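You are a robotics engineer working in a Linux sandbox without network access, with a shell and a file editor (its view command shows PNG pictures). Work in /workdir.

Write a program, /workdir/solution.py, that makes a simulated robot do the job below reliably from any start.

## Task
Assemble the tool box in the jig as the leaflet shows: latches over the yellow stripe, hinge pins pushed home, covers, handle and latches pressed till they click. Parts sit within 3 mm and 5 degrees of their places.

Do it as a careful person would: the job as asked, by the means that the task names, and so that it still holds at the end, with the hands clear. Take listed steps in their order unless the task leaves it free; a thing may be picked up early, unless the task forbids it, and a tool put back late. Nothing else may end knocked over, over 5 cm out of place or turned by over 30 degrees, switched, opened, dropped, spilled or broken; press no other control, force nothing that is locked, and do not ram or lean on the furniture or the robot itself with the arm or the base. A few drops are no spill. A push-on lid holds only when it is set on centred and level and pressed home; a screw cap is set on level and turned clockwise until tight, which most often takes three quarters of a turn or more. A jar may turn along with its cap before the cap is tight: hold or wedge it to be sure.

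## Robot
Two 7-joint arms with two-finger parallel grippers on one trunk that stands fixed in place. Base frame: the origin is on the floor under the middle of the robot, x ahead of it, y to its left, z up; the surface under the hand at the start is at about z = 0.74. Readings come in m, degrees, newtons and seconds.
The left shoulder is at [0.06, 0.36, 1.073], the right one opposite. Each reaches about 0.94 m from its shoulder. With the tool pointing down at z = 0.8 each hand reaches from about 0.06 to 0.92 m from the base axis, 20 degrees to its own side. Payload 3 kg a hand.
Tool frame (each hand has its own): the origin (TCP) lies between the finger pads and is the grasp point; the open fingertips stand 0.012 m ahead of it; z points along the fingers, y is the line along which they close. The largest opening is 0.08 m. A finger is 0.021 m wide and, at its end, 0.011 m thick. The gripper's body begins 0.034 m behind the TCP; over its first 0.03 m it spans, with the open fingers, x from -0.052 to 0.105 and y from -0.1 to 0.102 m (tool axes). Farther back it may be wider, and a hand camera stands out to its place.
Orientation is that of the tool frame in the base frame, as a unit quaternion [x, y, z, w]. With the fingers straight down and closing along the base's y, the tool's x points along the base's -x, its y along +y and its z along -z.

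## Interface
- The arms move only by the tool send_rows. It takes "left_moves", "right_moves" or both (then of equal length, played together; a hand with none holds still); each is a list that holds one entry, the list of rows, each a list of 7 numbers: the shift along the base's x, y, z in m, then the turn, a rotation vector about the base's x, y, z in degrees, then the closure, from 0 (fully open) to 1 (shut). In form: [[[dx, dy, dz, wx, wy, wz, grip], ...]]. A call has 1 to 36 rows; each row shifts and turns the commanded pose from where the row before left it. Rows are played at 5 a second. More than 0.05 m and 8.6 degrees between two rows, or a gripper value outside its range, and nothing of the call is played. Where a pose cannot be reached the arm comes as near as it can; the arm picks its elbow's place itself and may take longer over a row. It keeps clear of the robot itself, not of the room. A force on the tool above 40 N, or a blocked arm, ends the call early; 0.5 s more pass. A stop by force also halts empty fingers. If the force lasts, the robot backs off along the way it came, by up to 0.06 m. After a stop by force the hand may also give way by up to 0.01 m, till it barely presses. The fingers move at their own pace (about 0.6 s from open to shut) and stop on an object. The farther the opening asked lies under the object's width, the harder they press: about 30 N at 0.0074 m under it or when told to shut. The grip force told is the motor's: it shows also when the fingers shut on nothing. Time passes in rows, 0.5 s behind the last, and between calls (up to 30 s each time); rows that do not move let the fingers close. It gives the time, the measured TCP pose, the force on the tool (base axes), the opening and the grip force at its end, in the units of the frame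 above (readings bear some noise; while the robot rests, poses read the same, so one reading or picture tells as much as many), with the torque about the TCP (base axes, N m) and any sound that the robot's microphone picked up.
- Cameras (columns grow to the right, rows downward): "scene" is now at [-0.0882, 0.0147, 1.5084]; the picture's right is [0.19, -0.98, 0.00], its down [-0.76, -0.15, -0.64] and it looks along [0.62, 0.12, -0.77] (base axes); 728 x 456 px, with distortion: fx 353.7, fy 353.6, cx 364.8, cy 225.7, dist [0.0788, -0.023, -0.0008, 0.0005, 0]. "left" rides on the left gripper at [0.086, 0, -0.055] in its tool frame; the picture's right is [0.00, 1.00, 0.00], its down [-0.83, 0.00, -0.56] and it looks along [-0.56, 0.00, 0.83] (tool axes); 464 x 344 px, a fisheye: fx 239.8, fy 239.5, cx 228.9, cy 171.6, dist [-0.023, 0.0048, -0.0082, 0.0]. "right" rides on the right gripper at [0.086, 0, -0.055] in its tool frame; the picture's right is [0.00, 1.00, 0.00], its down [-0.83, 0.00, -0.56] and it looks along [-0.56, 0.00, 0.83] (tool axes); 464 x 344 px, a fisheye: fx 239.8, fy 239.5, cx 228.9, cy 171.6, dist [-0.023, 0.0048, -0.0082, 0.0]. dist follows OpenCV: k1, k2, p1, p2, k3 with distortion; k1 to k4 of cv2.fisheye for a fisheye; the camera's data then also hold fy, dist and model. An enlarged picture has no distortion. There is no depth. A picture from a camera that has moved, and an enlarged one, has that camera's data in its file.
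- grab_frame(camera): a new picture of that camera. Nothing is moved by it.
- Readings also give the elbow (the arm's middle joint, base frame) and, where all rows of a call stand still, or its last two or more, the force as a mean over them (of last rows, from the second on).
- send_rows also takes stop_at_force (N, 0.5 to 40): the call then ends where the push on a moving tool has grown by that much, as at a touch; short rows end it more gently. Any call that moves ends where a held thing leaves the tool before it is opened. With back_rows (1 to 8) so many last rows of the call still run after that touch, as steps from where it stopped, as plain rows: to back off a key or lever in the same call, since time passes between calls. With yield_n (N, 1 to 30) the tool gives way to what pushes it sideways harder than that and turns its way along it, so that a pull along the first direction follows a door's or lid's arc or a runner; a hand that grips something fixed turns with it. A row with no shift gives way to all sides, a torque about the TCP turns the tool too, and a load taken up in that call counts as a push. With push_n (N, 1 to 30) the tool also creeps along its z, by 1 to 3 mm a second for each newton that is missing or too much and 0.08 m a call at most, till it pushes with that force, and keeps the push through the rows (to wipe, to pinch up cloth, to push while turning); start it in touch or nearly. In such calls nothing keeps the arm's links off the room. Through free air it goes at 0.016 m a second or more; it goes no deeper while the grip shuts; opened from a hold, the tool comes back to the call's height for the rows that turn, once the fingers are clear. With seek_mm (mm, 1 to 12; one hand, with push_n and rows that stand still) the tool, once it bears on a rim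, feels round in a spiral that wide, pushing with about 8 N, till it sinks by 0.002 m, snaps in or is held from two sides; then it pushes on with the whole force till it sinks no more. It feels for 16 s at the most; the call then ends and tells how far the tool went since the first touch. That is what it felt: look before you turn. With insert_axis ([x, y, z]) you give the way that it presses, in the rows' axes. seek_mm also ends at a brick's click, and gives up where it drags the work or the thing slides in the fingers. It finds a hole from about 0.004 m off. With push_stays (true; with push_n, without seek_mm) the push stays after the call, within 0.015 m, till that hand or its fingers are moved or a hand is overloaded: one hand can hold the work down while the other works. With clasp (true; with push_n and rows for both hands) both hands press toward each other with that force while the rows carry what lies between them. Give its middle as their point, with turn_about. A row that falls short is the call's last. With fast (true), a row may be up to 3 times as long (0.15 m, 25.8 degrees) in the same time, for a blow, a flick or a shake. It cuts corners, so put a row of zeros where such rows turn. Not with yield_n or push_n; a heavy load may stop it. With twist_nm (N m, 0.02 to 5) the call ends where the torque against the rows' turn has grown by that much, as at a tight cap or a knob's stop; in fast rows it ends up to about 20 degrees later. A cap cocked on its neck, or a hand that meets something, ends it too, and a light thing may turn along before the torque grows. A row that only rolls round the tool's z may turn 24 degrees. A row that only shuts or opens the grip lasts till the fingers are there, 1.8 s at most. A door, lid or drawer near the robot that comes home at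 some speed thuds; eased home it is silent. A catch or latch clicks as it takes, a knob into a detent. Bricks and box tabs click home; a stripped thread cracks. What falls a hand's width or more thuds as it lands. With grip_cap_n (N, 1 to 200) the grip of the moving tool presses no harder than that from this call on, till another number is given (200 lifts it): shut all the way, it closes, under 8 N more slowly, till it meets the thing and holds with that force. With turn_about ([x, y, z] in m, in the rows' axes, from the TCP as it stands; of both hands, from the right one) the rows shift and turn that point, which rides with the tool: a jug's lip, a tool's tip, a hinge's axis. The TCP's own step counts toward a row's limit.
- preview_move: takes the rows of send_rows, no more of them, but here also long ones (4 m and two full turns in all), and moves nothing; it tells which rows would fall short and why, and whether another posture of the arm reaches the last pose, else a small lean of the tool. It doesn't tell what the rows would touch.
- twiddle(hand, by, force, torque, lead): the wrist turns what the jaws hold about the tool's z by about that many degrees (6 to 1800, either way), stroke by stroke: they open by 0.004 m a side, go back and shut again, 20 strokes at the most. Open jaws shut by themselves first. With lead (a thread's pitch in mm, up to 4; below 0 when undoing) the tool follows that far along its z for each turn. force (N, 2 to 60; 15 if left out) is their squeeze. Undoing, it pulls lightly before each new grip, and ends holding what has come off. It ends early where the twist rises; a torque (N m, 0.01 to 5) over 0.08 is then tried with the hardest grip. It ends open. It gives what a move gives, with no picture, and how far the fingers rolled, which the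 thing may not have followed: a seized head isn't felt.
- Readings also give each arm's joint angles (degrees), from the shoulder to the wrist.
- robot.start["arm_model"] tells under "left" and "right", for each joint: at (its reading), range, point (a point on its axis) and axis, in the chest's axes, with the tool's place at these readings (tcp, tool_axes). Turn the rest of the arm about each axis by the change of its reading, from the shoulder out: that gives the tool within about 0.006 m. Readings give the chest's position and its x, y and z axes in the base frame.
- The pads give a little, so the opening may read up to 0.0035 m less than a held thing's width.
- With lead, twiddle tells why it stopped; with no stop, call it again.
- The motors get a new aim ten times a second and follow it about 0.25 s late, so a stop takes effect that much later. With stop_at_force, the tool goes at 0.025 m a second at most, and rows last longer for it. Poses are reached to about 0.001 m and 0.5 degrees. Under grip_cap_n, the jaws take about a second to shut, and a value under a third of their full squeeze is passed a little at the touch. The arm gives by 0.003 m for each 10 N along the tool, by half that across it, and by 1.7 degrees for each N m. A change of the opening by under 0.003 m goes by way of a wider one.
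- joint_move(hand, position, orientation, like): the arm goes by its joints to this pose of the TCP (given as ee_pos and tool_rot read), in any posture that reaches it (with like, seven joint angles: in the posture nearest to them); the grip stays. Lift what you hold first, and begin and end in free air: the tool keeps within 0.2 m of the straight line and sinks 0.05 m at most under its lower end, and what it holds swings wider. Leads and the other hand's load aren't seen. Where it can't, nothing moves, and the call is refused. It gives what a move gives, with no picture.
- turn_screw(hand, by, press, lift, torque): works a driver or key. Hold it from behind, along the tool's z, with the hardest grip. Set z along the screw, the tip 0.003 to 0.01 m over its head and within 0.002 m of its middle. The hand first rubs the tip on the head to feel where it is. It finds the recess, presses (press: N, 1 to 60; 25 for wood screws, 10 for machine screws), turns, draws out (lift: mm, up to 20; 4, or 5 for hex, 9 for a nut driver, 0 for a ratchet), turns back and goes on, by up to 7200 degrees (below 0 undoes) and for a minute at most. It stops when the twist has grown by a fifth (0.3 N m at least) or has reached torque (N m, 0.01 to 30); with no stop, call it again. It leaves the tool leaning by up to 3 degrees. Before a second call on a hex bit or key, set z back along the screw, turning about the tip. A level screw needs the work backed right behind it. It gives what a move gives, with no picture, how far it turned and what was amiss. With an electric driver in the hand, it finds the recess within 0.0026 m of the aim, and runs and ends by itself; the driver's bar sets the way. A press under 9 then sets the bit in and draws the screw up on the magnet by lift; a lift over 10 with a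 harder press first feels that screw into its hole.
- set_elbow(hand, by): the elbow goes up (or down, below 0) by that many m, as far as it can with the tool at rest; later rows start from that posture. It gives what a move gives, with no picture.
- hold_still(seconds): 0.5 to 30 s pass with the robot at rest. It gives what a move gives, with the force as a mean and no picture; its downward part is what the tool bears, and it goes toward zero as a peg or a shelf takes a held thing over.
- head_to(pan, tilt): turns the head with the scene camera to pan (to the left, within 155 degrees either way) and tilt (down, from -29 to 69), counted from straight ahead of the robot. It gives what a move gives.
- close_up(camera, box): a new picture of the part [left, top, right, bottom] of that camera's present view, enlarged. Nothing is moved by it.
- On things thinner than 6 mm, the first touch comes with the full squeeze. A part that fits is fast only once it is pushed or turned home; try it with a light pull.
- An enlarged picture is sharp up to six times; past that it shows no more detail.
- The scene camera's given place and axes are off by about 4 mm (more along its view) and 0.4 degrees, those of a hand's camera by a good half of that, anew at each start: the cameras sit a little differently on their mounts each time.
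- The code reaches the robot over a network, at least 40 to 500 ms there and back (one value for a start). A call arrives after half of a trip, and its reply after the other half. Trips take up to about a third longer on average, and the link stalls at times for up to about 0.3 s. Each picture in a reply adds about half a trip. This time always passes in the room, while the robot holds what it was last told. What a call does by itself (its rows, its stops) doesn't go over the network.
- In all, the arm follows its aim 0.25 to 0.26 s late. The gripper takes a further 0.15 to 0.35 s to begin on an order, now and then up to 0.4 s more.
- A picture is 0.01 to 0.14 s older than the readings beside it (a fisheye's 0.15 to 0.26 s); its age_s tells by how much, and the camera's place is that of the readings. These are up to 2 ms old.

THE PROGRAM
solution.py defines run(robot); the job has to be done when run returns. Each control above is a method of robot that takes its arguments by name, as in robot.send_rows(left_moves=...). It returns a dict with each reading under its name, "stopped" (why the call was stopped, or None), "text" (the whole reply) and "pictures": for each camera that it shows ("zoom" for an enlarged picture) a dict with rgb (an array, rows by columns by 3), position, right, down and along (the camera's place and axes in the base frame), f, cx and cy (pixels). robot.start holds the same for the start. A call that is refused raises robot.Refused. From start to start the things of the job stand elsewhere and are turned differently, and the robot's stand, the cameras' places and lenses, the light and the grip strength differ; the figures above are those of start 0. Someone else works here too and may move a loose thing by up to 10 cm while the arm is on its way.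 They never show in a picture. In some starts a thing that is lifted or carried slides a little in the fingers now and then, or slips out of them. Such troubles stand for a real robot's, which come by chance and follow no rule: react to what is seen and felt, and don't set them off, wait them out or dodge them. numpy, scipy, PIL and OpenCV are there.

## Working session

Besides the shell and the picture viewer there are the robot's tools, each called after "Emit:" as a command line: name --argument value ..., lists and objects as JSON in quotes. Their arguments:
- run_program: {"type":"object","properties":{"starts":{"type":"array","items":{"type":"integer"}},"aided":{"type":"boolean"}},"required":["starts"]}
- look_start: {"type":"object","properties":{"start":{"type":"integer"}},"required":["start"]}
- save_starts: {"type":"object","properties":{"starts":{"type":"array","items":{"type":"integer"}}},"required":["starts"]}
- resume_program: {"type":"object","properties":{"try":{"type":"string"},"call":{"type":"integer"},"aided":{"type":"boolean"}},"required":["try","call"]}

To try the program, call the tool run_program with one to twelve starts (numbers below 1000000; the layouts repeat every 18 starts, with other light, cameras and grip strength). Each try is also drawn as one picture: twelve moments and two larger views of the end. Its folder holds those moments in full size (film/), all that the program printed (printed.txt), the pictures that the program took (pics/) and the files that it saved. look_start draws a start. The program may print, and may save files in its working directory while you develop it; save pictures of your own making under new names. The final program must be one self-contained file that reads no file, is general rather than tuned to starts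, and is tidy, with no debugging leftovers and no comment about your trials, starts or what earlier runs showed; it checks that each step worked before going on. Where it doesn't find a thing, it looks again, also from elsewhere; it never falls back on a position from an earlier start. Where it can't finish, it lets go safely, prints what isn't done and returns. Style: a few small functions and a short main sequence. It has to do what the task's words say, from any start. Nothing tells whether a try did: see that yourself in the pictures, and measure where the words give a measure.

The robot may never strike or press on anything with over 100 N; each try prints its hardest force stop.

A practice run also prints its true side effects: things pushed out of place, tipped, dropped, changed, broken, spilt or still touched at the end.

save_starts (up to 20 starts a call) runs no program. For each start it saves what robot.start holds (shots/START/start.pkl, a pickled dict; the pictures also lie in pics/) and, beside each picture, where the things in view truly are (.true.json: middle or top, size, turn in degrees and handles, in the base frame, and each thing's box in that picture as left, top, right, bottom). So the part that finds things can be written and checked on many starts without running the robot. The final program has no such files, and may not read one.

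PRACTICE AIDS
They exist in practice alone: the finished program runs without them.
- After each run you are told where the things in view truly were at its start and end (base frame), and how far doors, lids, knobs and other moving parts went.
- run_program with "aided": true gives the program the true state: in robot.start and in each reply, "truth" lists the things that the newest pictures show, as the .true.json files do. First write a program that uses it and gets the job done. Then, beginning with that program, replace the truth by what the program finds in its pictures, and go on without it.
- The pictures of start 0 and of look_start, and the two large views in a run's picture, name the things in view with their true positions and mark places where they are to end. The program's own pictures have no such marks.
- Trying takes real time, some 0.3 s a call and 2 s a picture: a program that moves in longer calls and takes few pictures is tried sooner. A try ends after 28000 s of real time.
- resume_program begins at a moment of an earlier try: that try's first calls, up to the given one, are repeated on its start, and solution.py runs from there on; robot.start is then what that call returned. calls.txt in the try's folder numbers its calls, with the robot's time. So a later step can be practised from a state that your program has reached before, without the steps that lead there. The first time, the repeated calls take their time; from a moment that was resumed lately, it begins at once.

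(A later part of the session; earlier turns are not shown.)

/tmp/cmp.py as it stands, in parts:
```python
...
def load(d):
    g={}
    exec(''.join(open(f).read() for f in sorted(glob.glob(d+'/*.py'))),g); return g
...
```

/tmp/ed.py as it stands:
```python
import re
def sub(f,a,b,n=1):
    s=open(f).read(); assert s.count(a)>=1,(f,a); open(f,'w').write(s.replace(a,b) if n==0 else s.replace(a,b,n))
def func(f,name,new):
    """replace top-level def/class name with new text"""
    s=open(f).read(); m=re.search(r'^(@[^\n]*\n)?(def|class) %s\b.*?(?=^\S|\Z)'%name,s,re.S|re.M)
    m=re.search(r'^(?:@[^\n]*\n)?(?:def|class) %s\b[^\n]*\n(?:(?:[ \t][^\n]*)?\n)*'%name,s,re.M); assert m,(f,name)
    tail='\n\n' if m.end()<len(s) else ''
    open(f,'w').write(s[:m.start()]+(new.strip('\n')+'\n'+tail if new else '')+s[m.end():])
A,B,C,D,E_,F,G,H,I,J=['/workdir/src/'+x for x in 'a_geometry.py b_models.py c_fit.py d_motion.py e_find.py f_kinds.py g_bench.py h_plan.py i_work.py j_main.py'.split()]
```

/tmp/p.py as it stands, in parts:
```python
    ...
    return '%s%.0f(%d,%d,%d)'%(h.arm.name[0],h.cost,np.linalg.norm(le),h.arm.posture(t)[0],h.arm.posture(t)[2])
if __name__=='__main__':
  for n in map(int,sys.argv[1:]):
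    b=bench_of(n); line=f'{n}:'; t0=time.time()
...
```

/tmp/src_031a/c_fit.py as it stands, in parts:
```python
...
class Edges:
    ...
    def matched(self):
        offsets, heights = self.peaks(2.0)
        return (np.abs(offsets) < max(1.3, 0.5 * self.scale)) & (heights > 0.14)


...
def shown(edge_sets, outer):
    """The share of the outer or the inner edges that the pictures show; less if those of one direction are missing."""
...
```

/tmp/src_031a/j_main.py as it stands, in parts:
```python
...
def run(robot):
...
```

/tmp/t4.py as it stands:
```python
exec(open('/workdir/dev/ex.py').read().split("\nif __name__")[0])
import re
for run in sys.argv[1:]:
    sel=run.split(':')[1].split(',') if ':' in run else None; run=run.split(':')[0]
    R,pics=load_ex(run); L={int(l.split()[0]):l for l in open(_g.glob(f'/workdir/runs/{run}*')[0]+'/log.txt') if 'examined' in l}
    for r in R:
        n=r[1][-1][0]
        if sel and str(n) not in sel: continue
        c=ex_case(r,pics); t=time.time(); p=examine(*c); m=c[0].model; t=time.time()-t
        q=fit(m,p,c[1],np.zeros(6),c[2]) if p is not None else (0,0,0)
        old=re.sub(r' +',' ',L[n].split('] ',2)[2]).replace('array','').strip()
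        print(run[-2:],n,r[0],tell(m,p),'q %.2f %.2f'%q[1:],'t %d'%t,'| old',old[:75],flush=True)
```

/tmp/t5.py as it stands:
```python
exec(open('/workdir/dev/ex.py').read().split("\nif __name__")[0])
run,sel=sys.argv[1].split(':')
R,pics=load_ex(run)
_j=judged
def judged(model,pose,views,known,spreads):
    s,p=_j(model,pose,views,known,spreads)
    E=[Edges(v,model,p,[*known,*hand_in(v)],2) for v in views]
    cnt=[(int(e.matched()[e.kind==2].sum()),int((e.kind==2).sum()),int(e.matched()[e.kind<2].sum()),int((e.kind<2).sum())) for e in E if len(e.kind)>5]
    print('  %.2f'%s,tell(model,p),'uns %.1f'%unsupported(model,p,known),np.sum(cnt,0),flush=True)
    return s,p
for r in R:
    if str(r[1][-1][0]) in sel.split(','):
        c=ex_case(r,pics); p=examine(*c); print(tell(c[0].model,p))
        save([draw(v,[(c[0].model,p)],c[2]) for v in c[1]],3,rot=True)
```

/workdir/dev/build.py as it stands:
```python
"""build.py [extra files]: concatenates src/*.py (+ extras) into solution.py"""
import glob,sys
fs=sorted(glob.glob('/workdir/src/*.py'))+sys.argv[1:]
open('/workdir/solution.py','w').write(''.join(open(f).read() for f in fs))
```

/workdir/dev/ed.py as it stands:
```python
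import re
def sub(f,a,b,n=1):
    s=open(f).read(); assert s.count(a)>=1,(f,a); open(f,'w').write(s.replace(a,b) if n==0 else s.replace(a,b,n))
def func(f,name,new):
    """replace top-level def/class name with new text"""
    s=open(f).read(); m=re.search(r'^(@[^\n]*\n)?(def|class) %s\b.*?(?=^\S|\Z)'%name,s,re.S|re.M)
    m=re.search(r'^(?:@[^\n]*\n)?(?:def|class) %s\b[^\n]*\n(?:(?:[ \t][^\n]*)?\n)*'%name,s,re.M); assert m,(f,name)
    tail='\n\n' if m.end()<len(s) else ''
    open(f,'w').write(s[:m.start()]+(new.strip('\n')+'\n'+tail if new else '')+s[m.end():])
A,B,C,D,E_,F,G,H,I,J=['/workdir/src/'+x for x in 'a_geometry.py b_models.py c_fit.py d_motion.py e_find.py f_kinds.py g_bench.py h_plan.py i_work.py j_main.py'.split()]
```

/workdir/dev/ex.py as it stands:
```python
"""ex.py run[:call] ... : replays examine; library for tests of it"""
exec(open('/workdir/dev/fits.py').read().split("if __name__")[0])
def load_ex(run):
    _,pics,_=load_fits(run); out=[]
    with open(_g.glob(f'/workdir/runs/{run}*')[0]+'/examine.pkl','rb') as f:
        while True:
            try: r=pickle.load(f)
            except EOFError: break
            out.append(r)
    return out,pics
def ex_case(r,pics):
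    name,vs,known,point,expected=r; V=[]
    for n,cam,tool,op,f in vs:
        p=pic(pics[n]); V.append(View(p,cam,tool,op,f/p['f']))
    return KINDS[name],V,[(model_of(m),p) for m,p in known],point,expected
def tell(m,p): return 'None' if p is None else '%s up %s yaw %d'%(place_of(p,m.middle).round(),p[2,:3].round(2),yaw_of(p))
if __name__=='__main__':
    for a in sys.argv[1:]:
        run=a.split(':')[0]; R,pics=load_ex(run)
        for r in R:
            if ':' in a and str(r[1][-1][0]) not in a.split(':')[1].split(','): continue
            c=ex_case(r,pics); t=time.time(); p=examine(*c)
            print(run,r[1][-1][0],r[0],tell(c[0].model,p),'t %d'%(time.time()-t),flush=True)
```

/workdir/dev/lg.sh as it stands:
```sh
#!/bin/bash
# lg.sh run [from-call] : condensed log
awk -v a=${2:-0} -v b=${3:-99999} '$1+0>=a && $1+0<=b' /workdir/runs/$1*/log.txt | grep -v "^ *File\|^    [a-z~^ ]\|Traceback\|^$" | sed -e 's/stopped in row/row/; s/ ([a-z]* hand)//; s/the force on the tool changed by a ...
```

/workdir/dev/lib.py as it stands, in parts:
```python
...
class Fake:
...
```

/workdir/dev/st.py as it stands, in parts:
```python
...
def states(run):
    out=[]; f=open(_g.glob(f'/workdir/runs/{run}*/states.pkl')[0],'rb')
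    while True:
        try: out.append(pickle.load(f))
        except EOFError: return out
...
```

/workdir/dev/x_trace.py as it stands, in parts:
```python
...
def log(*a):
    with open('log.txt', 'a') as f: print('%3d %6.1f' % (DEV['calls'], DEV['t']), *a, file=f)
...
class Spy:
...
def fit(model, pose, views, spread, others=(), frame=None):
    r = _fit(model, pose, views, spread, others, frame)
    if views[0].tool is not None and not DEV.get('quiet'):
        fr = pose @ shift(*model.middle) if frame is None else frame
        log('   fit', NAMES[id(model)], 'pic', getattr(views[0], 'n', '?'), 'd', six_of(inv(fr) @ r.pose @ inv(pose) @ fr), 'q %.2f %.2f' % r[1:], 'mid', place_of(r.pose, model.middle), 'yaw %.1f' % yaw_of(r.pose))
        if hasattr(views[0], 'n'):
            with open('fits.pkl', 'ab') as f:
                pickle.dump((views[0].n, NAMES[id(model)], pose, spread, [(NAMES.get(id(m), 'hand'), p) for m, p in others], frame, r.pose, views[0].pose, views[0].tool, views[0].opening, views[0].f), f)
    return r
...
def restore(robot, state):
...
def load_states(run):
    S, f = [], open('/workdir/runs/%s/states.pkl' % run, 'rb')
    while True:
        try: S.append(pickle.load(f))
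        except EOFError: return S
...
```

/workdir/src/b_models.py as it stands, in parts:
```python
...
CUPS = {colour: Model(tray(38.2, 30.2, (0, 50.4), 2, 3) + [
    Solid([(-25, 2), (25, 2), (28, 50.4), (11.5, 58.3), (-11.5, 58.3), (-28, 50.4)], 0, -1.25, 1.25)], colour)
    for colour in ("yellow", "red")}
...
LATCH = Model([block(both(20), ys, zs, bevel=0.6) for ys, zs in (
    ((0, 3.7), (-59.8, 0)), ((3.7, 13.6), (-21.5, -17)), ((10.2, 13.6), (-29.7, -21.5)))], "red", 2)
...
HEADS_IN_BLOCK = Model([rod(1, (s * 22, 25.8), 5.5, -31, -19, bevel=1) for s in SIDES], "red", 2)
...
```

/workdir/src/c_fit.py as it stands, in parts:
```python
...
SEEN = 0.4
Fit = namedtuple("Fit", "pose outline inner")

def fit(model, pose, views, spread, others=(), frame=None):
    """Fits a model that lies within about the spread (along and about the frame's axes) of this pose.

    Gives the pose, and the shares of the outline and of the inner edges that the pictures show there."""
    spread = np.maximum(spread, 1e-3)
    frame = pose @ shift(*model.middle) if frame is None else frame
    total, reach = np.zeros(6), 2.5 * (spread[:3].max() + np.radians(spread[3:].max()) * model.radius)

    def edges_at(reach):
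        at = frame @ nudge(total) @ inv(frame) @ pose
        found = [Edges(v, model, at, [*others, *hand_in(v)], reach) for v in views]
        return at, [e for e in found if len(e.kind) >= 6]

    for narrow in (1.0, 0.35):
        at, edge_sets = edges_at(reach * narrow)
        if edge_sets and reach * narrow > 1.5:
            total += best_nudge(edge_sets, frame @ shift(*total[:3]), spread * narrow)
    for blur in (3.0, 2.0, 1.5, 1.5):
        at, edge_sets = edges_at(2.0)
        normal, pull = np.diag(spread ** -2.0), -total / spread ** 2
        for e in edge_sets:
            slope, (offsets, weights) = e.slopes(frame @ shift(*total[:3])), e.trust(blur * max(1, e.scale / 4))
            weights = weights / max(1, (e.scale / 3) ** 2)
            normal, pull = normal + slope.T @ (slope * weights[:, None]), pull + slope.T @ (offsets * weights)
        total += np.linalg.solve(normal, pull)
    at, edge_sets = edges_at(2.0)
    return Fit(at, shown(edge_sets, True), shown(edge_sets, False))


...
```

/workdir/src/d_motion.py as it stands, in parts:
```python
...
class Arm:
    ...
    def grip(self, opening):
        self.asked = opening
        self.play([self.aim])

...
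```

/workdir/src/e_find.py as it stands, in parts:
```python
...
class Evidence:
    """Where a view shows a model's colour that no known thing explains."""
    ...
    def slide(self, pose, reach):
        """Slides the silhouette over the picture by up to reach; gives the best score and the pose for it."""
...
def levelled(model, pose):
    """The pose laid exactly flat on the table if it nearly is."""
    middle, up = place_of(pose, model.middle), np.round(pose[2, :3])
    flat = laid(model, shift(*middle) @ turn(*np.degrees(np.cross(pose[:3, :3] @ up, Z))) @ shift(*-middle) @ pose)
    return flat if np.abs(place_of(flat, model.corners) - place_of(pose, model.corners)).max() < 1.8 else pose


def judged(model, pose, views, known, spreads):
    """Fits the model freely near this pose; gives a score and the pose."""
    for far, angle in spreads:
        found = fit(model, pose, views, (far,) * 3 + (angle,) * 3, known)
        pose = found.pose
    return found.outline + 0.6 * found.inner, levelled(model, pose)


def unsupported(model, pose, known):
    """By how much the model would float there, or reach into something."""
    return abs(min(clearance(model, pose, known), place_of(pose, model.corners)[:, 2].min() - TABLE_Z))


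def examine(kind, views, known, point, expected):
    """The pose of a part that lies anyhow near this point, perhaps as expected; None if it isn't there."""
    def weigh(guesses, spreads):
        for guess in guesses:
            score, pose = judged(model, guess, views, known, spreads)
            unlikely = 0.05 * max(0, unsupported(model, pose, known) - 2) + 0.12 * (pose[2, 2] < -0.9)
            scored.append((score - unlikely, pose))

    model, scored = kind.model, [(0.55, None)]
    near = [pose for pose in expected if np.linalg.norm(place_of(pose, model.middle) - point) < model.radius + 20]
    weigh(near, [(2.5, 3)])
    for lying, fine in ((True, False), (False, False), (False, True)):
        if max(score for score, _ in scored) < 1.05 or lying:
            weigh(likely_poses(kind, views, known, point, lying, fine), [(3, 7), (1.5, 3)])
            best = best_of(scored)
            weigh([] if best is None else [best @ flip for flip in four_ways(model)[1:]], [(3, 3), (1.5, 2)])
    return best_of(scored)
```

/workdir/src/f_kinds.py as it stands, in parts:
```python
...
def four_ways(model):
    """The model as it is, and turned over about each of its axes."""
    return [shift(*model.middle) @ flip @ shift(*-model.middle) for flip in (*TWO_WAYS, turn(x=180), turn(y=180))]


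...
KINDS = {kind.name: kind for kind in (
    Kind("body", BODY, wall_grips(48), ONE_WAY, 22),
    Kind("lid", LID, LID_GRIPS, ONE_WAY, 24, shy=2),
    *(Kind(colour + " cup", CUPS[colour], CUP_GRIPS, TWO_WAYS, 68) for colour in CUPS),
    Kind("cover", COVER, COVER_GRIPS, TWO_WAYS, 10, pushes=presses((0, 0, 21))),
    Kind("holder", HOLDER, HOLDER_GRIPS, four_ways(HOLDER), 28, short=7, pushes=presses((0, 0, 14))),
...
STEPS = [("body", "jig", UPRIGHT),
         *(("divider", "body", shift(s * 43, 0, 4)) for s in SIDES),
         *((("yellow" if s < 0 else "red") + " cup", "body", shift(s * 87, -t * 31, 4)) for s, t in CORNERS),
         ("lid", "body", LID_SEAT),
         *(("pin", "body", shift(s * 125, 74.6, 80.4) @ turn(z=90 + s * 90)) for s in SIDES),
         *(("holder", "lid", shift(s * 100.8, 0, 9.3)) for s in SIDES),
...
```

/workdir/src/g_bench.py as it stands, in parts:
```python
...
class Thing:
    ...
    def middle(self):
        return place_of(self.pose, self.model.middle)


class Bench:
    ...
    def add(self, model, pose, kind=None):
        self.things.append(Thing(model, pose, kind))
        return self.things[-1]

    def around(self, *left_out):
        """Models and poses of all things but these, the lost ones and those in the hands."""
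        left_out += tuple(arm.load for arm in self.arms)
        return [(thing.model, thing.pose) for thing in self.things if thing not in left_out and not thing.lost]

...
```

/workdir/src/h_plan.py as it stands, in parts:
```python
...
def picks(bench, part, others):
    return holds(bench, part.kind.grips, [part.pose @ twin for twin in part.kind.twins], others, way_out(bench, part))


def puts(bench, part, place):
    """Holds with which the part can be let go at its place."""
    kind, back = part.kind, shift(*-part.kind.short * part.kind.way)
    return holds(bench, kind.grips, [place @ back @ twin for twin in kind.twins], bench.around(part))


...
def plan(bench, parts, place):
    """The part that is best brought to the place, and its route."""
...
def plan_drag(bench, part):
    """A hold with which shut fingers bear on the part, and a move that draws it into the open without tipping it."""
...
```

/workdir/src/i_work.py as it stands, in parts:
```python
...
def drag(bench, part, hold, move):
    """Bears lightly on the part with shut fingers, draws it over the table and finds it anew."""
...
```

View /workdir/pics/m.png

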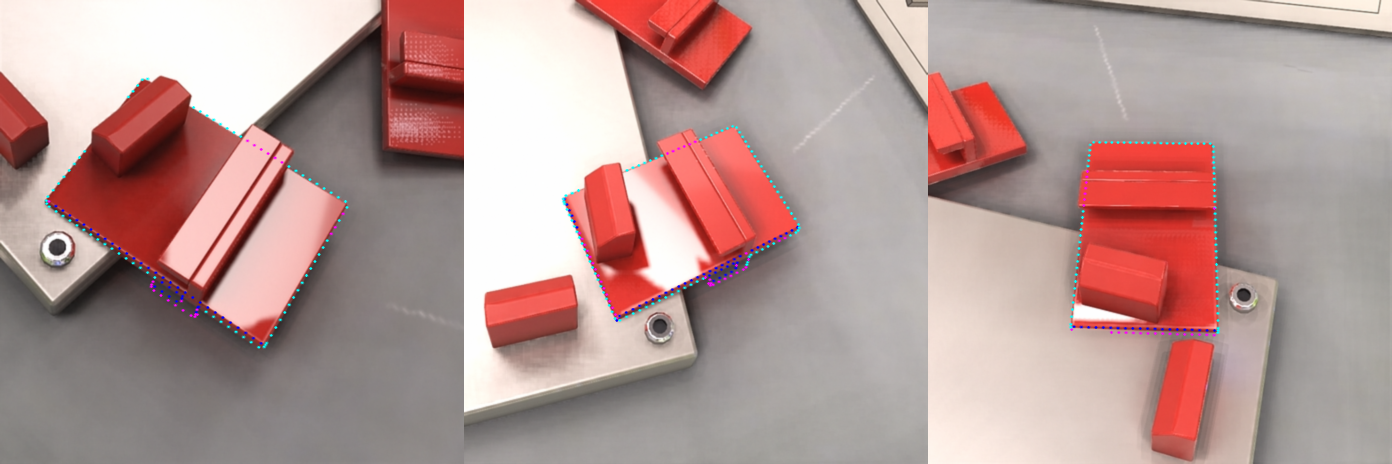

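```bash
cd /workdir && cat > /tmp/e4.py <<'EOF'
exec(open('/workdir/dev/ed.py').read())
sub(E_,'''            unlikely = 0.05 * max(0, unsupported(model, pose, known) - 2) + 0.12 * (pose[2, 2] < -0.9)
            scored.append((score - unlikely, pose))''','''            scored.append((score - 0.05 * max(0, unsupported(model, pose, known) - 2), pose))''')
sub(E_,'''    """Fits the model freely near this pose; gives a score and the pose."""''','''    """Fits the model freely near this pose; gives a score and the pose. A pose that explains more edges scores more."""''')
sub(E_,'''    return found.outline + 0.6 * found.inner, levelled(model, pose)''','''    explained = (found.count + 1) / (0.3 * len(model.marks) * len(views))
    return found.outline + 0.6 * found.inner + 0.4 * np.log(explained), levelled(model, pose)''')
sub(C,'"pose outline inner"','"pose outline inner count"')
sub(C,'''Gives the pose, and the shares of the outline and of the inner edges that the pictures show there."""''','''Gives the pose, the shares of the outline and of the inner edges that the pictures show there, and their number."""''')
sub(C,'shown(edge_sets, False))','shown(edge_sets, False), sum(e.matched().sum() for e in edge_sets))')
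sub('/workdir/dev/x_trace.py','% r[1:],','% r[1:3],')
sub('/tmp/t4.py',"%q[1:],","%q[1:3],'n %.2f'%(q[-1]/(0.3*len(m.marks)*len(c[1]))),")
EOF
python /tmp/e4.py; sed -n 220p src/g_bench.py; (python /tmp/t4.py 029_start32 029_start33 029_start39 029_start18 > /tmp/o1.txt 2>&1 &); timeout 570 python /tmp/t4.py 029_start26 029_start28 029_start20 029_start24 > /tmp/o2.txt 2>&1; cat /tmp/o1.txt /tmp/o2.txt | sed 's/  */ /g'
```

```text
    redness = [Evidence(views[2], HEADS_IN_BLOCK, bench.around()).slide(found.pose, 2)[0] + found.outline for found in fits]
32 88 latch [ 808. -165. 758.] up [-0.03 1. 0.04] yaw 102 q 0.89 0.55 n 1.15 t 5 | old (([ 807.7, -164.7, 758.2]), [-0.02, 1.0, 0.04], 103) real 15
32 112 latch [824. -82. 755.] up [-0.16 0.98 -0.15] yaw 44 q 0.94 0.76 n 1.51 t 5 | old (([823.7, -81.9, 754.9]), [-0.15, 0.98, -0.15], 45) real 18
32 166 latch [ 814. -163. 749.] up [ 0.04 -0.99 0.1 ] yaw -76 q 0.79 0.90 n 0.88 t 6 | old (([ 813. , -163.2, 758.7]), [-0.04, 0.99, 0.11], 104) real 53
32 212 latch [ 813. -163. 759.] up [-0.04 1. 0.08] yaw 104 q 0.88 0.57 n 1.10 t 6 | old (([ 812.9, -163.3, 759.1]), [-0.04, 1.0, 0.08], 104) real 0
32 253 latch [ 811. -164. 759.] up [-0.04 1. 0.06] yaw 105 q 0.92 0.67 n 1.19 t 5 | old (([ 811.2, -163.9, 758.9]), [-0.04, 1.0, 0.06], 105) real 1
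32 295 latch [ 811. -164. 759.] up [-0.03 1. 0.04] yaw 106 q 0.92 0.72 n 1.25 t 5 | old (([ 811.1, -163.7, 759. ]), [-0.03, 1.0, 0.04], 107) real 0
32 344 latch [ 835. -162. 747.] up [-0. 1. 0.] yaw 92 q 0.60 0.65 n 1.07 t 5 | old (([ 834.8, -161.5, 746.8]), [-0.0, 1.0, 0.0], 93) real 10
32 587 lid [ 772. -355. 756.] up [-0. -0. 1.] yaw -80 q 0.86 0.81 n 1.12 t 19 | old (([ 760.2, -342.6, 791.1]), [0.0, 0.42, 0.91], 99) real 155
32 627 lid [ 772. -354. 756.] up [-0. -0. 1.] yaw -80 q 0.86 0.79 n 1.11 t 19 | old (([ 768.6, -354.9, 758.8]), [-0.01, 0.05, -1.0], -81) real 149
32 665 lid [ 780. -378. 754.] up [-0. 0.02 1. ] yaw -79 q 0.84 0.82 n 1.13 t 19 | old (([ 777.6, -380.4, 755.5]), [-0.04, 0.05, -1.0], -79) real 1
32 703 lid [ 787. -406. 754.] up [-0. 0.01 1. ] yaw -78 q 0.86 0.80 n 1.12 t 20 | old (([ 784.9, -407.4, 755.3]), [-0.02, 0.05, -1.0], -79) real 0
32 741 lid [ 796. -432. 756.] up [-0. 0. 1.] yaw -77 q 0.83 0.82 n 1.13 t 20 | old (([ 793. , -432.6, 756.9]), [0.01, 0.05, -1.0], -78) real 1
32 777 lid [ 796. -433. 755.] up [0.01 0. 1. ] yaw -77 q 0.84 0.80 n 1.11 t 19 | old (([ 793.1, -433. , 757.4]), [0.01, 0.05, -1.0], -78) real 27
32 813 lid [ 796. -432. 754.] up [0. 0.01 1. ] yaw -78 q 0.82 0.78 n 1.09 t 18 | old (([ 792.7, -432.4, 757.4]), [0.0, 0.03, -1.0], -78) real 24
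32 851 lid [ 804. -461. 754.] up [0.01 0.01 1. ] yaw -76 q 0.85 0.77 n 1.12 t 21 | old (([ 801.8, -463.1, 756.3]), [-0.02, 0.02, -1.0], -76) real 1
32 889 lid [ 815. -487. 756.] up [-0. -0. 1.] yaw -75 q 0.78 0.85 n 1.14 t 18 | old (([ 812.4, -487.8, 757.9]), [-0.0, 0.06, -1.0], -75) real 0
32 927 lid [ 825. -515. 755.] up [-0. 0.01 1. ] yaw -73 q 0.82 0.79 n 1.12 t 19 | old (([ 822. , -515.9, 756.5]), [0.0, 0.06, -1.0], -74) real 1
32 965 lid [ 834. -543. 756.] up [ 0. -0. 1.] yaw -72 q 0.80 0.83 n 1.12 t 20 | old (([ 832.1, -544.2, 757.4]), [0.01, 0.04, -1.0], -73) real 0
32 1003 lid [ 867. -500. 754.] up [ 0.02 -0.01 1. ] yaw -65 q 0.77 0.71 n 1.03 t 26 | old (([ 864.6, -502.4, 756.3]), [-0.02, 0.05, -1.0], -64) real 0
32 1039 lid [ 867. -499. 754.] up [ 0.02 -0.01 1. ] yaw -65 q 0.76 0.74 n 1.04 t 21 | old (([ 863.2, -500.7, 757.2]), [0.02, 0.05, -1.0], -65) real 114
32 1077 lid [ 883. -490. 754.] up [0. 0.01 1. ] yaw -59 q 0.77 0.74 n 1.07 t 22 | old (([ 880.1, -491.6, 756.3]), [-0.01, 0.05, -1.0], -59) real 1
32 1110 lid [ 882. -490. 756.] up [-0. -0. 1.] yaw -59 q 0.75 0.74 n 1.04 t 20 | old (([ 880.2, -491.6, 756.7]), [-0.0, 0.04, -1.0], -59) real 0
32 1148 lid [ 898. -516. 755.] up [-0. 0. 1.] yaw -57 q 0.79 0.77 n 1.10 t 19 | old (([ 895.8, -518.5, 757.8]), [-0.02, 0.03, -1.0], -57) real 0
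32 1184 lid [ 898. -516. 756.] up [-0. -0. 1.] yaw -57 q 0.76 0.80 n 1.11 t 18 | old (([ 898.8, -515.6, 759.6]), [0.01, -0.05, -1.0], 122) real 151
32 1220 lid [ 897. -516. 756.] up [-0.01 -0.02 1. ] yaw -57 q 0.75 0.81 n 1.12 t 17 | old (([ 894.7, -518.4, 753.3]), [-0.0, 0.02, 1.0], 122) real 166
32 1262 lid [ 898. -516. 756.] up [-0. -0. 1.] yaw -57 q 0.81 0.77 n 1.10 t 19 | old (([ 895. , -518.7, 753.3]), [-0.0, 0.02, 1.0], 122) real 2
32 1362 lid [712. -53. 839.] up [-0.03 -0.08 1. ] yaw 89 q 0.83 0.79 n 1.08 t 30 | old (([711.7, -53.4, 838.7]), [-0.03, -0.08, 1.0], 90) real 52
32 1532 holder [464. -71. 747.] up [ 0. 0. -1.] yaw -172 q 0.82 0.94 n 1.96 t 4 | old (([463.7, -70.8, 747. ]), [-0.0, 0.0, 1.0], 7) real 0
32 1698 latch [ 835. -162. 747.] up [-0. 1. 0.] yaw 92 q 0.76 0.79 n 1.02 t 8 | old (([ 835.2, -161.7, 746.8]), [-0.0, 1.0, 0.0], 93) real 0
32 1731 latch [ 835. -161. 747.] up [-0. 1. -0.] yaw 92 q 0.88 0.73 n 0.83 t 8 | old (([ 834.8, -161.4, 746.8]), [-0.0, 1.0, -0.0], 93) real 0
32 1767 latch [ 835. -161. 747.] up [-0. 1. -0.] yaw 92 q 0.87 0.70 n 1.09 t 8 | old (([ 834.8, -161.4, 746.8]), [-0.0, 1.0, 0.0], 93) real 0
32 1800 latch [ 835. -162. 748.] up [-0. 1. -0.02] yaw 93 q 0.73 0.79 n 0.96 t 7 | old (([ 834.6, -162. , 746.8]), [0.0, 1.0, -0.0], 93) real 0
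32 1836 latch [ 835. -162. 747.] up [-0. 1. -0.] yaw 92 q 0.76 0.68 n 0.74 t 8 | old (([ 834.8, -161.7, 746.8]), [-0.0, 1.0, -0.0], 93) real 0
32 1870 latch [ 835. -162. 747.] up [ 0. 1. -0.] yaw 92 q 0.72 0.77 n 0.76 t 9 | old (([ 835.3, -161.7, 746.8]), [0.0, 1.0, -0.0], 93) real 0
32 1906 latch [ 835. -162. 747.] up [-0. 1. 0.] yaw 92 q 0.37 0.77 n 1.14 t 12 | old (([ 834.7, -161.7, 746.8]), [-0.0, 1.0, 0.0], 93) real 1
32 1939 latch [ 835. -162. 747.] up [0. 1. 0.] yaw 92 q 0.65 0.59 n 0.82 t 8 | old (([ 834.5, -161.8, 746.8]), [0.0, 1.0, 0.0], 93) real 0
33 85 latch [539. -11. 747.] up [-0. 1. -0.] yaw 4 q 0.78 0.59 n 1.29 t 6 | old (([539.4, -11.2, 746.8]), [-0.0, 1.0, -0.0], 5) real 0
33 109 latch [406. -59. 750.] up [-0.03 1. 0.08] yaw 104 q 0.86 0.56 n 1.18 t 5 | old (([405.5, -59.1, 749.6]), [-0.03, 1.0, 0.08], 104) real 0
26 88 latch [ 596. -122. 751.] up [-0.09 1. 0.03] yaw -22 q 0.79 0.91 n 1.34 t 5 | old (([ 595.5, -121.8, 750.8]), [-0.09, 1.0, 0.03], -23) real 0
26 112 latch [ 742. -163. 758.] up [-0.14 0.96 -0.26] yaw -27 q 0.86 0.78 n 1.24 t 5 | old (([ 742.3, -162.9, 757.8]), [-0.14, 0.95, -0.26], -28) real 10
26 189 latch [ 763. -176. 756.] up [-0.14 0.97 -0.17] yaw -37 q 0.90 0.83 n 1.42 t 5 | old (([ 762.7, -176.5, 756. ]), [-0.14, 0.97, -0.18], -37) real 0
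26 388 latch [ 772. -183. 755.] up [-0.15 0.98 -0.14] yaw -43 q 0.88 0.68 n 1.25 t 6 | old (([ 772.1, -182.5, 754.9]), [-0.15, 0.98, -0.14], -43) real 9
26 426 latch [ 776. -189. 754.] up [-0.01 0.98 -0.22] yaw -45 q 0.80 0.82 n 1.39 t 6 | old (([ 776.1, -189.4, 754.2]), [-0.02, 0.98, -0.21], -45) real 14
26 644 handle [ 666. -348. 767.] up [-0.01 0. 1. ] yaw 90 q 0.92 0.54 n 1.09 t 6 | old (([ 666.2, -348. , 764.5]), [0.0, -0.0, 1.0], 90) real 48
26 760 latch [ 769. -202. 747.] up [0. 1. 0.] yaw -41 q 0.54 0.84 n 1.19 t 6 | old (([ 768.9, -201.6, 746.8]), [-0.0, 1.0, 0.0], -42) real 8
26 799 latch [ 769. -201. 747.] up [-0. 1. 0.] yaw -41 q 0.70 0.76 n 1.25 t 5 | old (([ 769.4, -201.3, 746.8]), [-0.0, 1.0, 0.0], -42) real 0
26 842 latch [ 769. -201. 747.] up [-0. 1. -0.] yaw -41 q 0.78 0.80 n 1.37 t 6 | old (([ 769.4, -201.2, 746.8]), [-0.0, 1.0, 0.0], -42) real 0
26 882 latch [ 769. -201. 747.] up [-0. 1. 0.] yaw -41 q 0.65 0.86 n 1.30 t 5 | old (([ 769.5, -201.5, 746.8]), [-0.0, 1.0, 0.0], -42) real 0
26 925 latch [ 769. -202. 747.] up [-0. 1. 0.] yaw -42 q 0.51 0.67 n 1.05 t 6 | old (([ 769.4, -201.4, 748.2]), [0.0, 1.0, 0.02], -42) real 0
26 963 latch [ 767. -231. 747.] up [-0. 1. 0.] yaw -44 q 0.63 0.86 n 1.28 t 5 | old (([ 767.5, -231.1, 746.8]), [-0.0, 1.0, 0.0], -44) real 7
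28 86 latch [513. -57. 747.] up [-0. 1. -0.] yaw -36 q 0.85 0.67 n 1.38 t 5 | old (([513. , -57. , 746.8]), [-0.0, 1.0, -0.0], -36) real 0
28 113 latch [ 748. -266. 756.] up [-0.42 0.91 -0.01] yaw -89 q 0.84 0.83 n 1.26 t 7 | old (([ 748.3, -265.6, 755.7]), [-0.42, 0.91, -0.01], -89) real 75
28 173 body [751. 263. 785.] up [-0. -0. 1.] yaw -88 q 0.91 0.73 n 1.38 t 15 | old (([740.4, 260.6, 788. ]), [0.05, -0.02, 1.0], 93) real 121
28 230 body [795. 236. 785.] up [0. 0. 1.] yaw 89 q 0.90 0.71 n 1.32 t 16 | old (([795.3, 235.7, 785.5]), [0.0, 0.01, 1.0], 90) real 24
28 698 latch [644. 144. 747.] up [ 0.01 -0.95 0.32] yaw 72 q 0.90 0.89 n 1.10 t 5 | old (([647.1, 142.7, 756.5]), [0.02, 0.95, -0.32], 72) real 10
28 742 latch [649. 158. 747.] up [ 0. -0.95 0.32] yaw 77 q 0.88 0.86 n 1.04 t 5 | old (([651.6, 157.6, 756.8]), [0.0, 0.95, -0.32], 77) real 10
28 889 latch [ 611. -157. 747.] up [-0.02 -0.95 0.32] yaw 24 q 0.90 0.58 n 1.03 t 8 | old (([ 610.5, -157.3, 746.9]), [-0.02, -0.95, 0.32], 25) real 56
28 990 latch [ 610. -156. 748.] up [-0.07 -1. -0.01] yaw 25 q 0.82 0.52 n 0.99 t 8 | old (([ 610.5, -156.3, 747.3]), [-0.06, -1.0, -0.01], 25) real 13
28 1028 latch [ 611. -158. 747.] up [-0.03 -0.95 0.32] yaw 25 q 0.89 0.49 n 0.98 t 7 | old (([ 611.3, -158.1, 746.9]), [-0.03, -0.95, 0.32], 26) real 50
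28 1069 latch [ 611. -157. 747.] up [-0. -1. -0.] yaw 26 q 0.65 0.89 n 1.01 t 7 | old (([ 611.2, -157.1, 746.8]), [-0.0, -1.0, -0.0], 27) real 11
28 1112 latch [ 611. -191. 748.] up [-0.08 -1. -0. ] yaw 26 q 0.72 0.36 n 0.89 t 56 | old (([ 610.6, -190.9, 748.1]), [-0.08, -1.0, -0.0], 27) real 46
28 1150 latch [ 611. -189. 747.] up [-0. -0.95 0.32] yaw 26 q 0.83 0.63 n 1.00 t 7 | old (([ 611.5, -189.2, 746.6]), [0.0, -0.95, 0.32], 26) real 44
28 1191 latch [ 611. -189. 748.] up [-0.08 -1. -0.01] yaw 26 q 0.78 0.54 n 0.97 t 6 | old (([ 611.2, -188.6, 747.9]), [-0.08, -1.0, -0.01], 27) real 56
28 1229 latch [ 611. -190. 747.] up [-0.01 -0.94 0.33] yaw 27 q 0.86 0.63 n 1.03 t 6 | old (([ 611.2, -190.4, 747. ]), [-0.01, -0.95, 0.33], 28) real 73
28 1270 latch [ 611. -190. 748.] up [-0.01 -1. -0. ] yaw 28 q 0.70 0.80 n 0.99 t 6 | old (([ 611.1, -189.7, 748.4]), [-0.02, -1.0, -0.0], 28) real 16
28 1313 latch [ 612. -225. 748.] up [-0.07 -1. 0. ] yaw 28 q 0.76 0.67 n 1.04 t 7 | old (([ 611.8, -225.3, 748. ]), [-0.07, -1.0, 0.0], 29) real 0
28 1351 latch [ 605. -229. 747.] up [ 0. -0.95 0.32] yaw 33 q 0.83 0.75 n 0.91 t 5 | old (([ 605.1, -229.2, 747. ]), [0.0, -0.95, 0.32], 34) real 9
28 1387 latch [ 604. -227. 747.] up [-0. -1. -0.] yaw 33 q 0.78 0.81 n 0.97 t 6 | old None real 50
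28 1399 latch [ 604. -228. 748.] up [ 0.01 -1. 0.02] yaw 33 q 0.73 0.79 n 1.06 t 5 | old None real 52
28 1430 latch [ 604. -227. 748.] up [ 0. -1. -0.04] yaw 33 q 0.61 0.56 n 0.74 t 54 | old (([ 604.1, -227.6, 748.9]), [-0.04, -1.0, -0.05], 34) real 57
28 1466 latch [ 605. -228. 748.] up [ 0.01 -0.94 -0.33] yaw -146 q 0.79 0.68 n 0.87 t 6 | old (([ 604.7, -227.8, 747.8]), [-0.01, -0.94, 0.33], 33) real 9
28 1499 latch [ 605. -228. 747.] up [-0. -0.95 0.32] yaw 33 q 0.86 0.77 n 1.09 t 6 | old (([ 605. , -227.6, 747. ]), [-0.0, -0.95, 0.32], 33) real 0
28 1535 latch None q 0.00 0.00 n 0.00 t 46 | old None real 52
28 1547 latch None q 0.00 0.00 n 0.00 t 42 | old None real 39
28 1578 latch [ 605. -227. 747.] up [-0. -1. -0.] yaw 31 q 0.72 0.87 n 1.04 t 6 | old (([ 605.8, -227.6, 745.9]), [-0.16, -0.98, 0.15], -149) real 42
28 1614 latch [ 605. -229. 747.] up [-0.01 -0.95 0.32] yaw 32 q 0.87 0.85 n 1.14 t 6 | old (([ 605.1, -228.9, 746.8]), [-0.01, -0.95, 0.32], 32) real 8
28 1650 latch None q 0.00 0.00 n 0.00 t 44 | old None real 55
28 1662 latch None q 0.00 0.00 n 0.00 t 44 | old None real 52
28 1693 latch [ 605. -228. 748.] up [-0.05 -1. -0.01] yaw 30 q 0.83 0.73 n 1.11 t 6 | old (([ 604.4, -228.2, 757.3]), [0.0, 1.0, 0.01], 31) real 44
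28 1734 latch [ 604. -228. 747.] up [ 0. -1. 0.] yaw -149 q 0.62 0.77 n 0.96 t 6 | old (([ 604.3, -228. , 757.7]), [-0.01, 1.0, 0.01], 31) real 56
28 1778 latch [ 605. -229. 747.] up [-0. -1. -0.] yaw 30 q 0.83 0.90 n 1.15 t 5 | old (([ 604.4, -228.4, 757.3]), [-0.0, 1.0, 0.01], 31) real 0
```

```bash
cd /workdir && python /tmp/t5.py 029_start32:166; W=170 dev/lg.sh 029_start28 1313 1850 | grep -v "study\|fit \|examined\|search\|=== " | head -70
```

```text
  0.91 [ 813. -163.  762.] up [-0.02  1.   -0.01] yaw 104 uns 3.6 [160 281 177 268]
  0.08 [ 815. -164.  777.] up [ 0.11 -0.    0.99] yaw 103 uns 4.8 [ 79 289  64 192]
  0.19 [ 821. -160.  768.] up [0.09 0.2  0.98] yaw -76 uns 4.0 [102 332  70 211]
  0.38 [ 818. -160.  775.] up [-0.09  0.21 -0.97] yaw 102 uns 3.1 [113 332 113 275]
  0.10 [ 807. -164.  765.] up [ 0.08  0.1  -0.99] yaw -76 uns 6.8 [108 329  49 224]
  0.39 [ 815. -162.  764.] up [ 0.09 -0.18 -0.98] yaw -77 uns 6.8 [110 340 127 289]
  1.28 [ 814. -163.  749.] up [ 0.04 -0.99  0.1 ] yaw -76 uns 4.0 [211 263 122 132]
  1.26 [ 814. -163.  749.] up [-0.04 -0.99 -0.1 ] yaw 103 uns 5.1 [221 268 113 132]
  0.94 [ 813. -163.  759.] up [ 0.02  1.   -0.07] yaw -76 uns 2.3 [211 281 118 270]
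[ 814. -163.  749.] up [ 0.04 -0.99  0.1 ] yaw -76
1313 2244.9 in_the_way 
1313 2244.9 drag LATCH@[612 -225 748] Hold(right c0.7 w0 at [607 -235 766] spin 0 lean [0 10] post [12 35 0 115 3 38 9]) [-36.5 -59.7 0]
1317 2255.2 ! right row 7: TOUCH [] at [607.3 -235.2 767.3] F [1.0, -0.7, -0.3] w 0.0
1351 2296.6 in_the_way 
1351 2296.6 drag LATCH@[605 -229 747] Hold(right c2.3 w0 at [603 -207 773] spin 0 lean [0 10] post [15 35 0 114 4 39 11]) [-31.1 -62.7 0]
1365 2323.4 unlike right [7 4 0 126 0 49 -63] [0 4 8 126 -1 49 -62]
1430 2462.9 in_the_way 
1430 2462.9 drag LATCH@[604 -228 749] Hold(right c1.2 w0 at [621 -267 763] spin 90 lean [27 -0] post [5 35 0 117 51 35 -129]) [4.4 -69.9 0]
1466 2537.9 TROUBLE the latch could not be brought to its place
1499 2582.6 in_the_way 
1499 2582.6 drag LATCH@[605 -228 747] Hold(right c0.6 w0 at [602 -199 773] spin 29 lean [-5 9] post [16 35 0 114 -3 39 -10]) [3.7 -69.9 0]
1521 2609.7 unlike right [13 2 0 129 0 48 63] [4 2 9 129 0 48 63]
1578 2734.3 in_the_way 
1578 2734.3 drag LATCH@[606 -228 746] Hold(right c1.1 w0 at [636 -258 766] spin 90 lean [27 -0] post [6 37 0 115 50 35 -127]) [17.2 -30.5 0]
1614 2806.8 in_the_way 
1614 2806.8 drag LATCH@[605 -229 747] Hold(right c0.7 w0 at [602 -200 773] spin 29 lean [-5 9] post [16 35 0 114 -3 39 -10]) [2.4 -70 0]
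1632 2837.8 unlike right [10 0 0 132 0 47 0] [1 0 8 132 0 47 0]
1636 2842.0 unlike right [13 2 0 129 0 48 63] [4 2 9 129 0 48 63]
1697 2999.8 pick LATCH@[604 -228 757] Hold(right c5.9 w13 at [608 -234 768] spin 30 lean [-1 -0] post [12 33 0 122 -1 23 -15])
1701 3007.6 TROUBLE the fingers did not close on the latch
1701 3007.6 closed 23.0 of 12.7 F [-0.2 0.5 0.3]
1738 3078.3 pick LATCH@[604 -228 757] Hold(right c13.7 w13 at [608 -234 768] spin 30 lean [-1 -0] post [12 33 0 122 -1 24 -15])
1742 3086.8 TROUBLE the fingers did not close on the latch
1742 3086.8 closed 22.9 of 12.7 F [-1.1 0.7 -0.1]
1782 3135.0 pick LATCH@[604 -228 757] Hold(right c21.8 w13 at [608 -234 768] spin 30 lean [-1 -0] post [12 33 0 122 -1 23 -15])
1786 3143.4 TROUBLE the fingers did not close on the latch
1786 3143.4 closed 22.9 of 12.7 F [0 0.4 -0.5]
1823 3214.1 pick LATCH@[604 -228 757] Hold(right c29.7 w13 at [608 -234 768] spin 30 lean [-1 0] post [12 33 0 122 -1 24 -15])
1827 3222.0 TROUBLE the fingers did not close on the latch
1827 3222.0 closed 22.9 of 12.7 F [0 0.4 -0.3]
```

```bash
cd /workdir && W=200 dev/lg.sh 029_start28 1827 2100 | grep -v "study\|fit \|search\|=== " | head -40; cat > /tmp/t8.py <<'EOF'
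exec(open('/workdir/dev/p.py').read().split("\nif __name__")[0])
def load_states(run):
    S, f = [], open('/workdir/runs/%s/states.pkl' % run, 'rb')
    while True:
        try: S.append(pickle.load(f))
        except EOFError: return S
def bench_at(run,call):
    st=[s for t,s in load_states(run) if s['calls']<=call][-1]
    b=Bench(Fake(int(run.split('start')[1])%18))
    for nm,p,k,loose in st['things']: b.add(CUPS[nm] if nm in CUPS else globals()[nm],p,KINDS.get(k)).loose=loose
    b.named={k:b.things[i] for k,i in st['named'].items()}; b.extent=st['extent']
    return b
if __name__=='__main__':
    b=bench_at('029_start28',1500); part=b.loose()[0]
    for t in b.things:
        if t.kind is None or t.loose or t.model is LATCH: print([k for k,v in globals().items() if v is t.model],t.middle.round(),t.pose[2,:3].round(2))
    for name,par,slot in STEPS[-2:]:
        place=b.named[par].pose@slot
        st=picks(b,part,b.around(part)); en=puts(b,part,place)
        print(len(st),len(en),sorted((round(h.cost),h.arm.name,h.grip.width) for h in st.values())[:10])
        print(len(picks(b,part,[])))
        r,_=plan(b,[part],place); print(r.cost)
EOF
python /tmp/t8.py
```

```text
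1827 3222.0 TROUBLE the fingers did not close on the latch
1827 3222.0 closed 22.9 of 12.7 F [0 0.4 -0.3]
1863 3260.8 examined latch [1855, 1859, 1863] [603.8 -229.9 763] (array([604.6, -228 , 757.9]), [-0.03, 1.0, 0.02], 31) real 44
1863 3260.8 in_the_way 
1863 3260.8 drag LATCH@[605 -228 758] Hold(right c1.3 w0 at [609 -249 771] spin 90 lean [27 -0] post [7 33 0 120 53 33 -129]) [0.9 -70 0]
1900 3336.2 examined latch [1892, 1896, 1900] [602.6 -231.5 764.9] (array([605.4, -230.5, 747.1]), [-0.02, -0.95, 0.32], 31) real 6
1900 3336.2 in_the_way 
1900 3336.2 drag LATCH@[605 -230 747] Hold(left c2.4 w0 at [580 -208 773] spin 0 lean [0 -10] post [48 60 0 70 -11 42 56]) [0.8 -70 0]
1941 3392.1 examined latch [1933, 1937, 1941] [603.4 -233.2 763.8] (array([606.1, -230.9, 757.8]), [-0.01, 1.0, 0.01], 31) real 48
1941 3392.1 in_the_way 
1941 3392.1 drag LATCH@[606 -231 758] Hold(right c1.3 w0 at [610 -252 771] spin 90 lean [27 -0] post [7 33 0 120 53 34 -129]) [-33.5 -61.5 0]
1977 3462.3 examined latch [1969, 1973, 1977] [604.8 -235.3 765.1] (array([607.6, -232.8, 746.3]), [-0.0, -0.95, 0.31], 32) real 10
1977 3462.3 in_the_way 
1977 3462.3 drag LATCH@[608 -233 746] Hold(right c4.5 w0 at [606 -210 772] spin 0 lean [0 10] post [14 35 0 114 3 39 11]) [-16.7 -30.8 0]
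1981 3482.5 ! right row 7: TOUCH [] at [607.1 -210.7 767.4] F [-0.2, 0.1, -0.6] w 0.0
1993 3497.2 unlike right [6 3 0 127 0 48 -63] [-1 3 8 127 0 49 -62]
1997 3502.2 unlike right [9 0 0 131 0 47 0] [1 0 8 131 0 47 0]
2001 3506.5 unlike right [13 3 0 128 0 48 63] [4 3 8 128 0 48 63]
2015 3523.0 examined latch [2007, 2011, 2015] [592.4 -257.1 764.9] (array([593.9, -255.8, 748.8]), [0.01, -1.0, 0.08], 33) real 41
2020 3561.0 pick LATCH@[594 -255 749] Hold(right c7.9 w40 at [598 -263 760] spin 120 lean [18 10] post [6 35 0 117 30 39 -140])
2022 3566.7 ! right row 9: TOUCH [] at [598.4 -264.2 773.3] F [0.1, -0.8, -0.1] w 51.5
2022 3566.7 TROUBLE the fingers met something beside the latch
2033 3578.9 unlike right [6 3 0 127 0 48 -63] [-2 4 9 127 0 48 -62]
2037 3583.2 unlike right [9 0 0 131 0 47 0] [0 0 9 131 0 47 0]
2041 3587.5 unlike right [13 3 0 128 0 48 63] [3 3 10 128 0 48 64]
2055 3604.2 examined latch [2047, 2051, 2055] [592.3 -257.3 764.9] (array([594.4, -255.9, 748]), [-0.02, -1.0, 0.01], 32) real 0
2060 3611.6 pick LATCH@[595 -256 748] Hold(right c11.4 w40 at [602 -268 761] spin -59 lean [39 25] post [-1 45 0 102 40 68 30])
2063 3618.1 closed 38.9 of 40 F [0.3 0 -0.6]
2064 3619.6 hand_over Route(Hold(left c9.0 w4 at [688 -171 867] spin -90 lean [-24 0] post [37 59 0 60 25 47 -68]) meet [604 -20 1004 -54 37 15])
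2078 3635.7 closed 3.0 of 3.7 F [-0.5 0.3 -0.4]
2078 3635.7 let go [-80.9 -161.3 251.3 -73.5 -15.8 93.6] F [0 -0.8 -0.6]
2084 3644.7 insert Hold(left c9.0 w4 at [688 -171 867] spin -90 lean [-24 0] post [37 59 0 60 25 47 -68]) LID@[768 -101 832] [75 -80 47 0 0 0]
2092 3660.3 ! left row 18: TOUCH [] at [689 -170 875.8] F [-0.3, 0.9, -0.2] w 3.1
2093 3662.5 ! left ['heard: snap'] at [688.2 -171 867.4] F [-4.1, 2.7, 11.8] w 3.1
2093 3662.5 let go [76.2 -78.5 110.6 0.1 -0 -0] F [-4.1 2.7 11.8]
2097 3666.6 off [-0.5 -0.6 1.3]
['JIG'] [ 765. -100.  761.] [0. 0. 1.]
['PLATE'] [ 765. -100.  746.] [0. 0. 1.]
['STRIPE'] [ 685. -100.  752.] [0. 0. 1.]
['LEAFLET'] [1005. -186.  869.] [ 0. -0.  1.]
['RACK'] [588.  65. 749.] [0. 0. 1.]
['PIN_BLOCK'] [580. -40. 759.] [0. 0. 1.]
['RAIL'] [ 555. -185.  763.] [-0.  0.  1.]
['LATCH'] [693. -26. 833.] [-0. -0.  1.]
['LATCH'] [ 605. -228.  747.] [-0.   -0.95  0.32]
0 15 []
8
inf
0 10 []
8
inf
```

```bash
cd /workdir && cat > /tmp/e5.py <<'EOF'
exec(open('/workdir/dev/ed.py').read())
sub(E_,'four_ways(model)[1:]]','four_ways(model)]')
sub(G,'''    redness = [Evidence(views[2], HEADS_IN_BLOCK, bench.around()).slide(found.pose, 2)[0] + found.outline for found in fits]
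''','''    red = Evidence(views[2], HEADS_IN_BLOCK, bench.around())
    redness = [red.slide(found.pose, 2)[0] + found.outline for found in fits]
''')
EOF
python /tmp/e5.py; python /tmp/t4.py 029_start32:88,166,212; cat > dev/x_drag.py <<'EOF'
def run(robot):
    robot = Spy(robot)
    b = restore(robot, load_states('029_start33')[0][1])
    for a in b.arms: a.aim = a.tool
    for kind in ('latch', 'latch', 'holder', 'handle', 'cover', 'red cup'):
        part = [p for p in b.loose() if p.kind.name == kind and not p.times_moved][0]; part.times_moved = 1
        way = plan_drag(b, part); was = part.middle
        if way:
            try: drag(b, part, *way)
            except Trouble: pass
            log('RESULT', kind, way[1], part.middle - was, part.lost, part.pose[2, :3])
        else: log('RESULT none', kind)
EOF
python dev/build.py dev/x_trace.py dev/x_drag.py
```

```text
32 88 latch [ 808. -165.  758.] up [-0.03  1.    0.04] yaw 102 q 0.89 0.55 n 1.15 t 6 | old (([ 807.7, -164.7, 758.2]), [-0.02, 1.0, 0.04], 103) real 15
32 166 latch [ 813. -163.  759.] up [-0.04  0.99  0.1 ] yaw 103 q 0.92 0.64 n 1.17 t 6 | old (([ 813. , -163.2, 758.7]), [-0.04, 0.99, 0.11], 104) real 53
32 212 latch [ 813. -163.  760.] up [-0.04  1.    0.06] yaw 104 q 0.90 0.73 n 1.20 t 6 | old (([ 812.9, -163.3, 759.1]), [-0.04, 1.0, 0.08], 104) real 0
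```

Emit:
resume_program --try "029_start33" --call 109

```text
start 33: the program ran to its end; ended at 563 s after 255 calls; force stops 0; side effects: none; picture: runs/031_start33/film.png
truly, at the start (base frame, m): tool box body middle [0.724, 0.26, 0.784], turned -85.0 degrees; small box lid middle [0.664, -0.373, 0.756], turned -94.0 degrees; divider middle [0.488, 0.137, 0.772], turned -90.0 degrees; divider middle [0.488, 0.093, 0.772], turned -90.0 degrees; parts cup middle [0.434, 0.31, 0.769], turned -91.0 degrees; parts cup middle [0.451, 0.197, 0.769], turned 179.0 degrees; parts cup middle [0.497, 0.503, 0.769], turned 153.0 degrees; parts cup middle [0.57, 0.319, 0.769], turned -111.0 degrees; hinge pin middle [0.475, 0.032, 0.765], turned -90.0 degrees; bit holder middle [0.488, -0.232, 0.747], turned -83.0 degrees; hinge pin middle [0.475, -0.012, 0.765], turned -90.0 degrees; bit holder middle [0.504, -0.315, 0.747], turned -79.0 degrees; compartment cover middle [0.475, -0.394, 0.75], turned -95.0 degrees; clip latch middle [0.539, -0.011, 0.747], turned 5.0 degrees; compartment cover middle [0.468, -0.576, 0.75], turned 143.0 degrees; clip latch middle [0.405, -0.059, 0.749], turned 104.0 degrees
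truly, at the end (base frame, m): tool box body middle [0.724, 0.26, 0.784], turned -85.0 degrees; small box lid middle [0.664, -0.373, 0.756], turned -94.0 degrees; divider middle [0.488, 0.137, 0.772], turned -90.0 degrees; divider middle [0.488, 0.093, 0.772], turned -90.0 degrees; parts cup middle [0.434, 0.31, 0.769], turned -91.0 degrees; parts cup middle [0.451, 0.197, 0.769], turned 179.0 degrees; parts cup middle [0.461, 0.5, 0.769], turned 153.0 degrees; parts cup middle [0.57, 0.319, 0.769], turned -111.0 degrees; hinge pin middle [0.475, 0.032, 0.765], turned -90.0 degrees; bit holder middle [0.474, -0.227, 0.747], turned -87.0 degrees; hinge pin middle [0.475, -0.012, 0.765], turned -90.0 degrees; bit holder middle [0.504, -0.315, 0.747], turned -79.0 degrees; compartment cover middle [0.407, -0.387, 0.75], turned -96.0 degrees; clip latch middle [0.542, -0.039, 0.747], turned 4.0 degrees; compartment cover middle [0.468, -0.576, 0.75], turned 143.0 degrees; clip latch middle [0.386, -0.063, 0.747], turned 104.0 degrees
```

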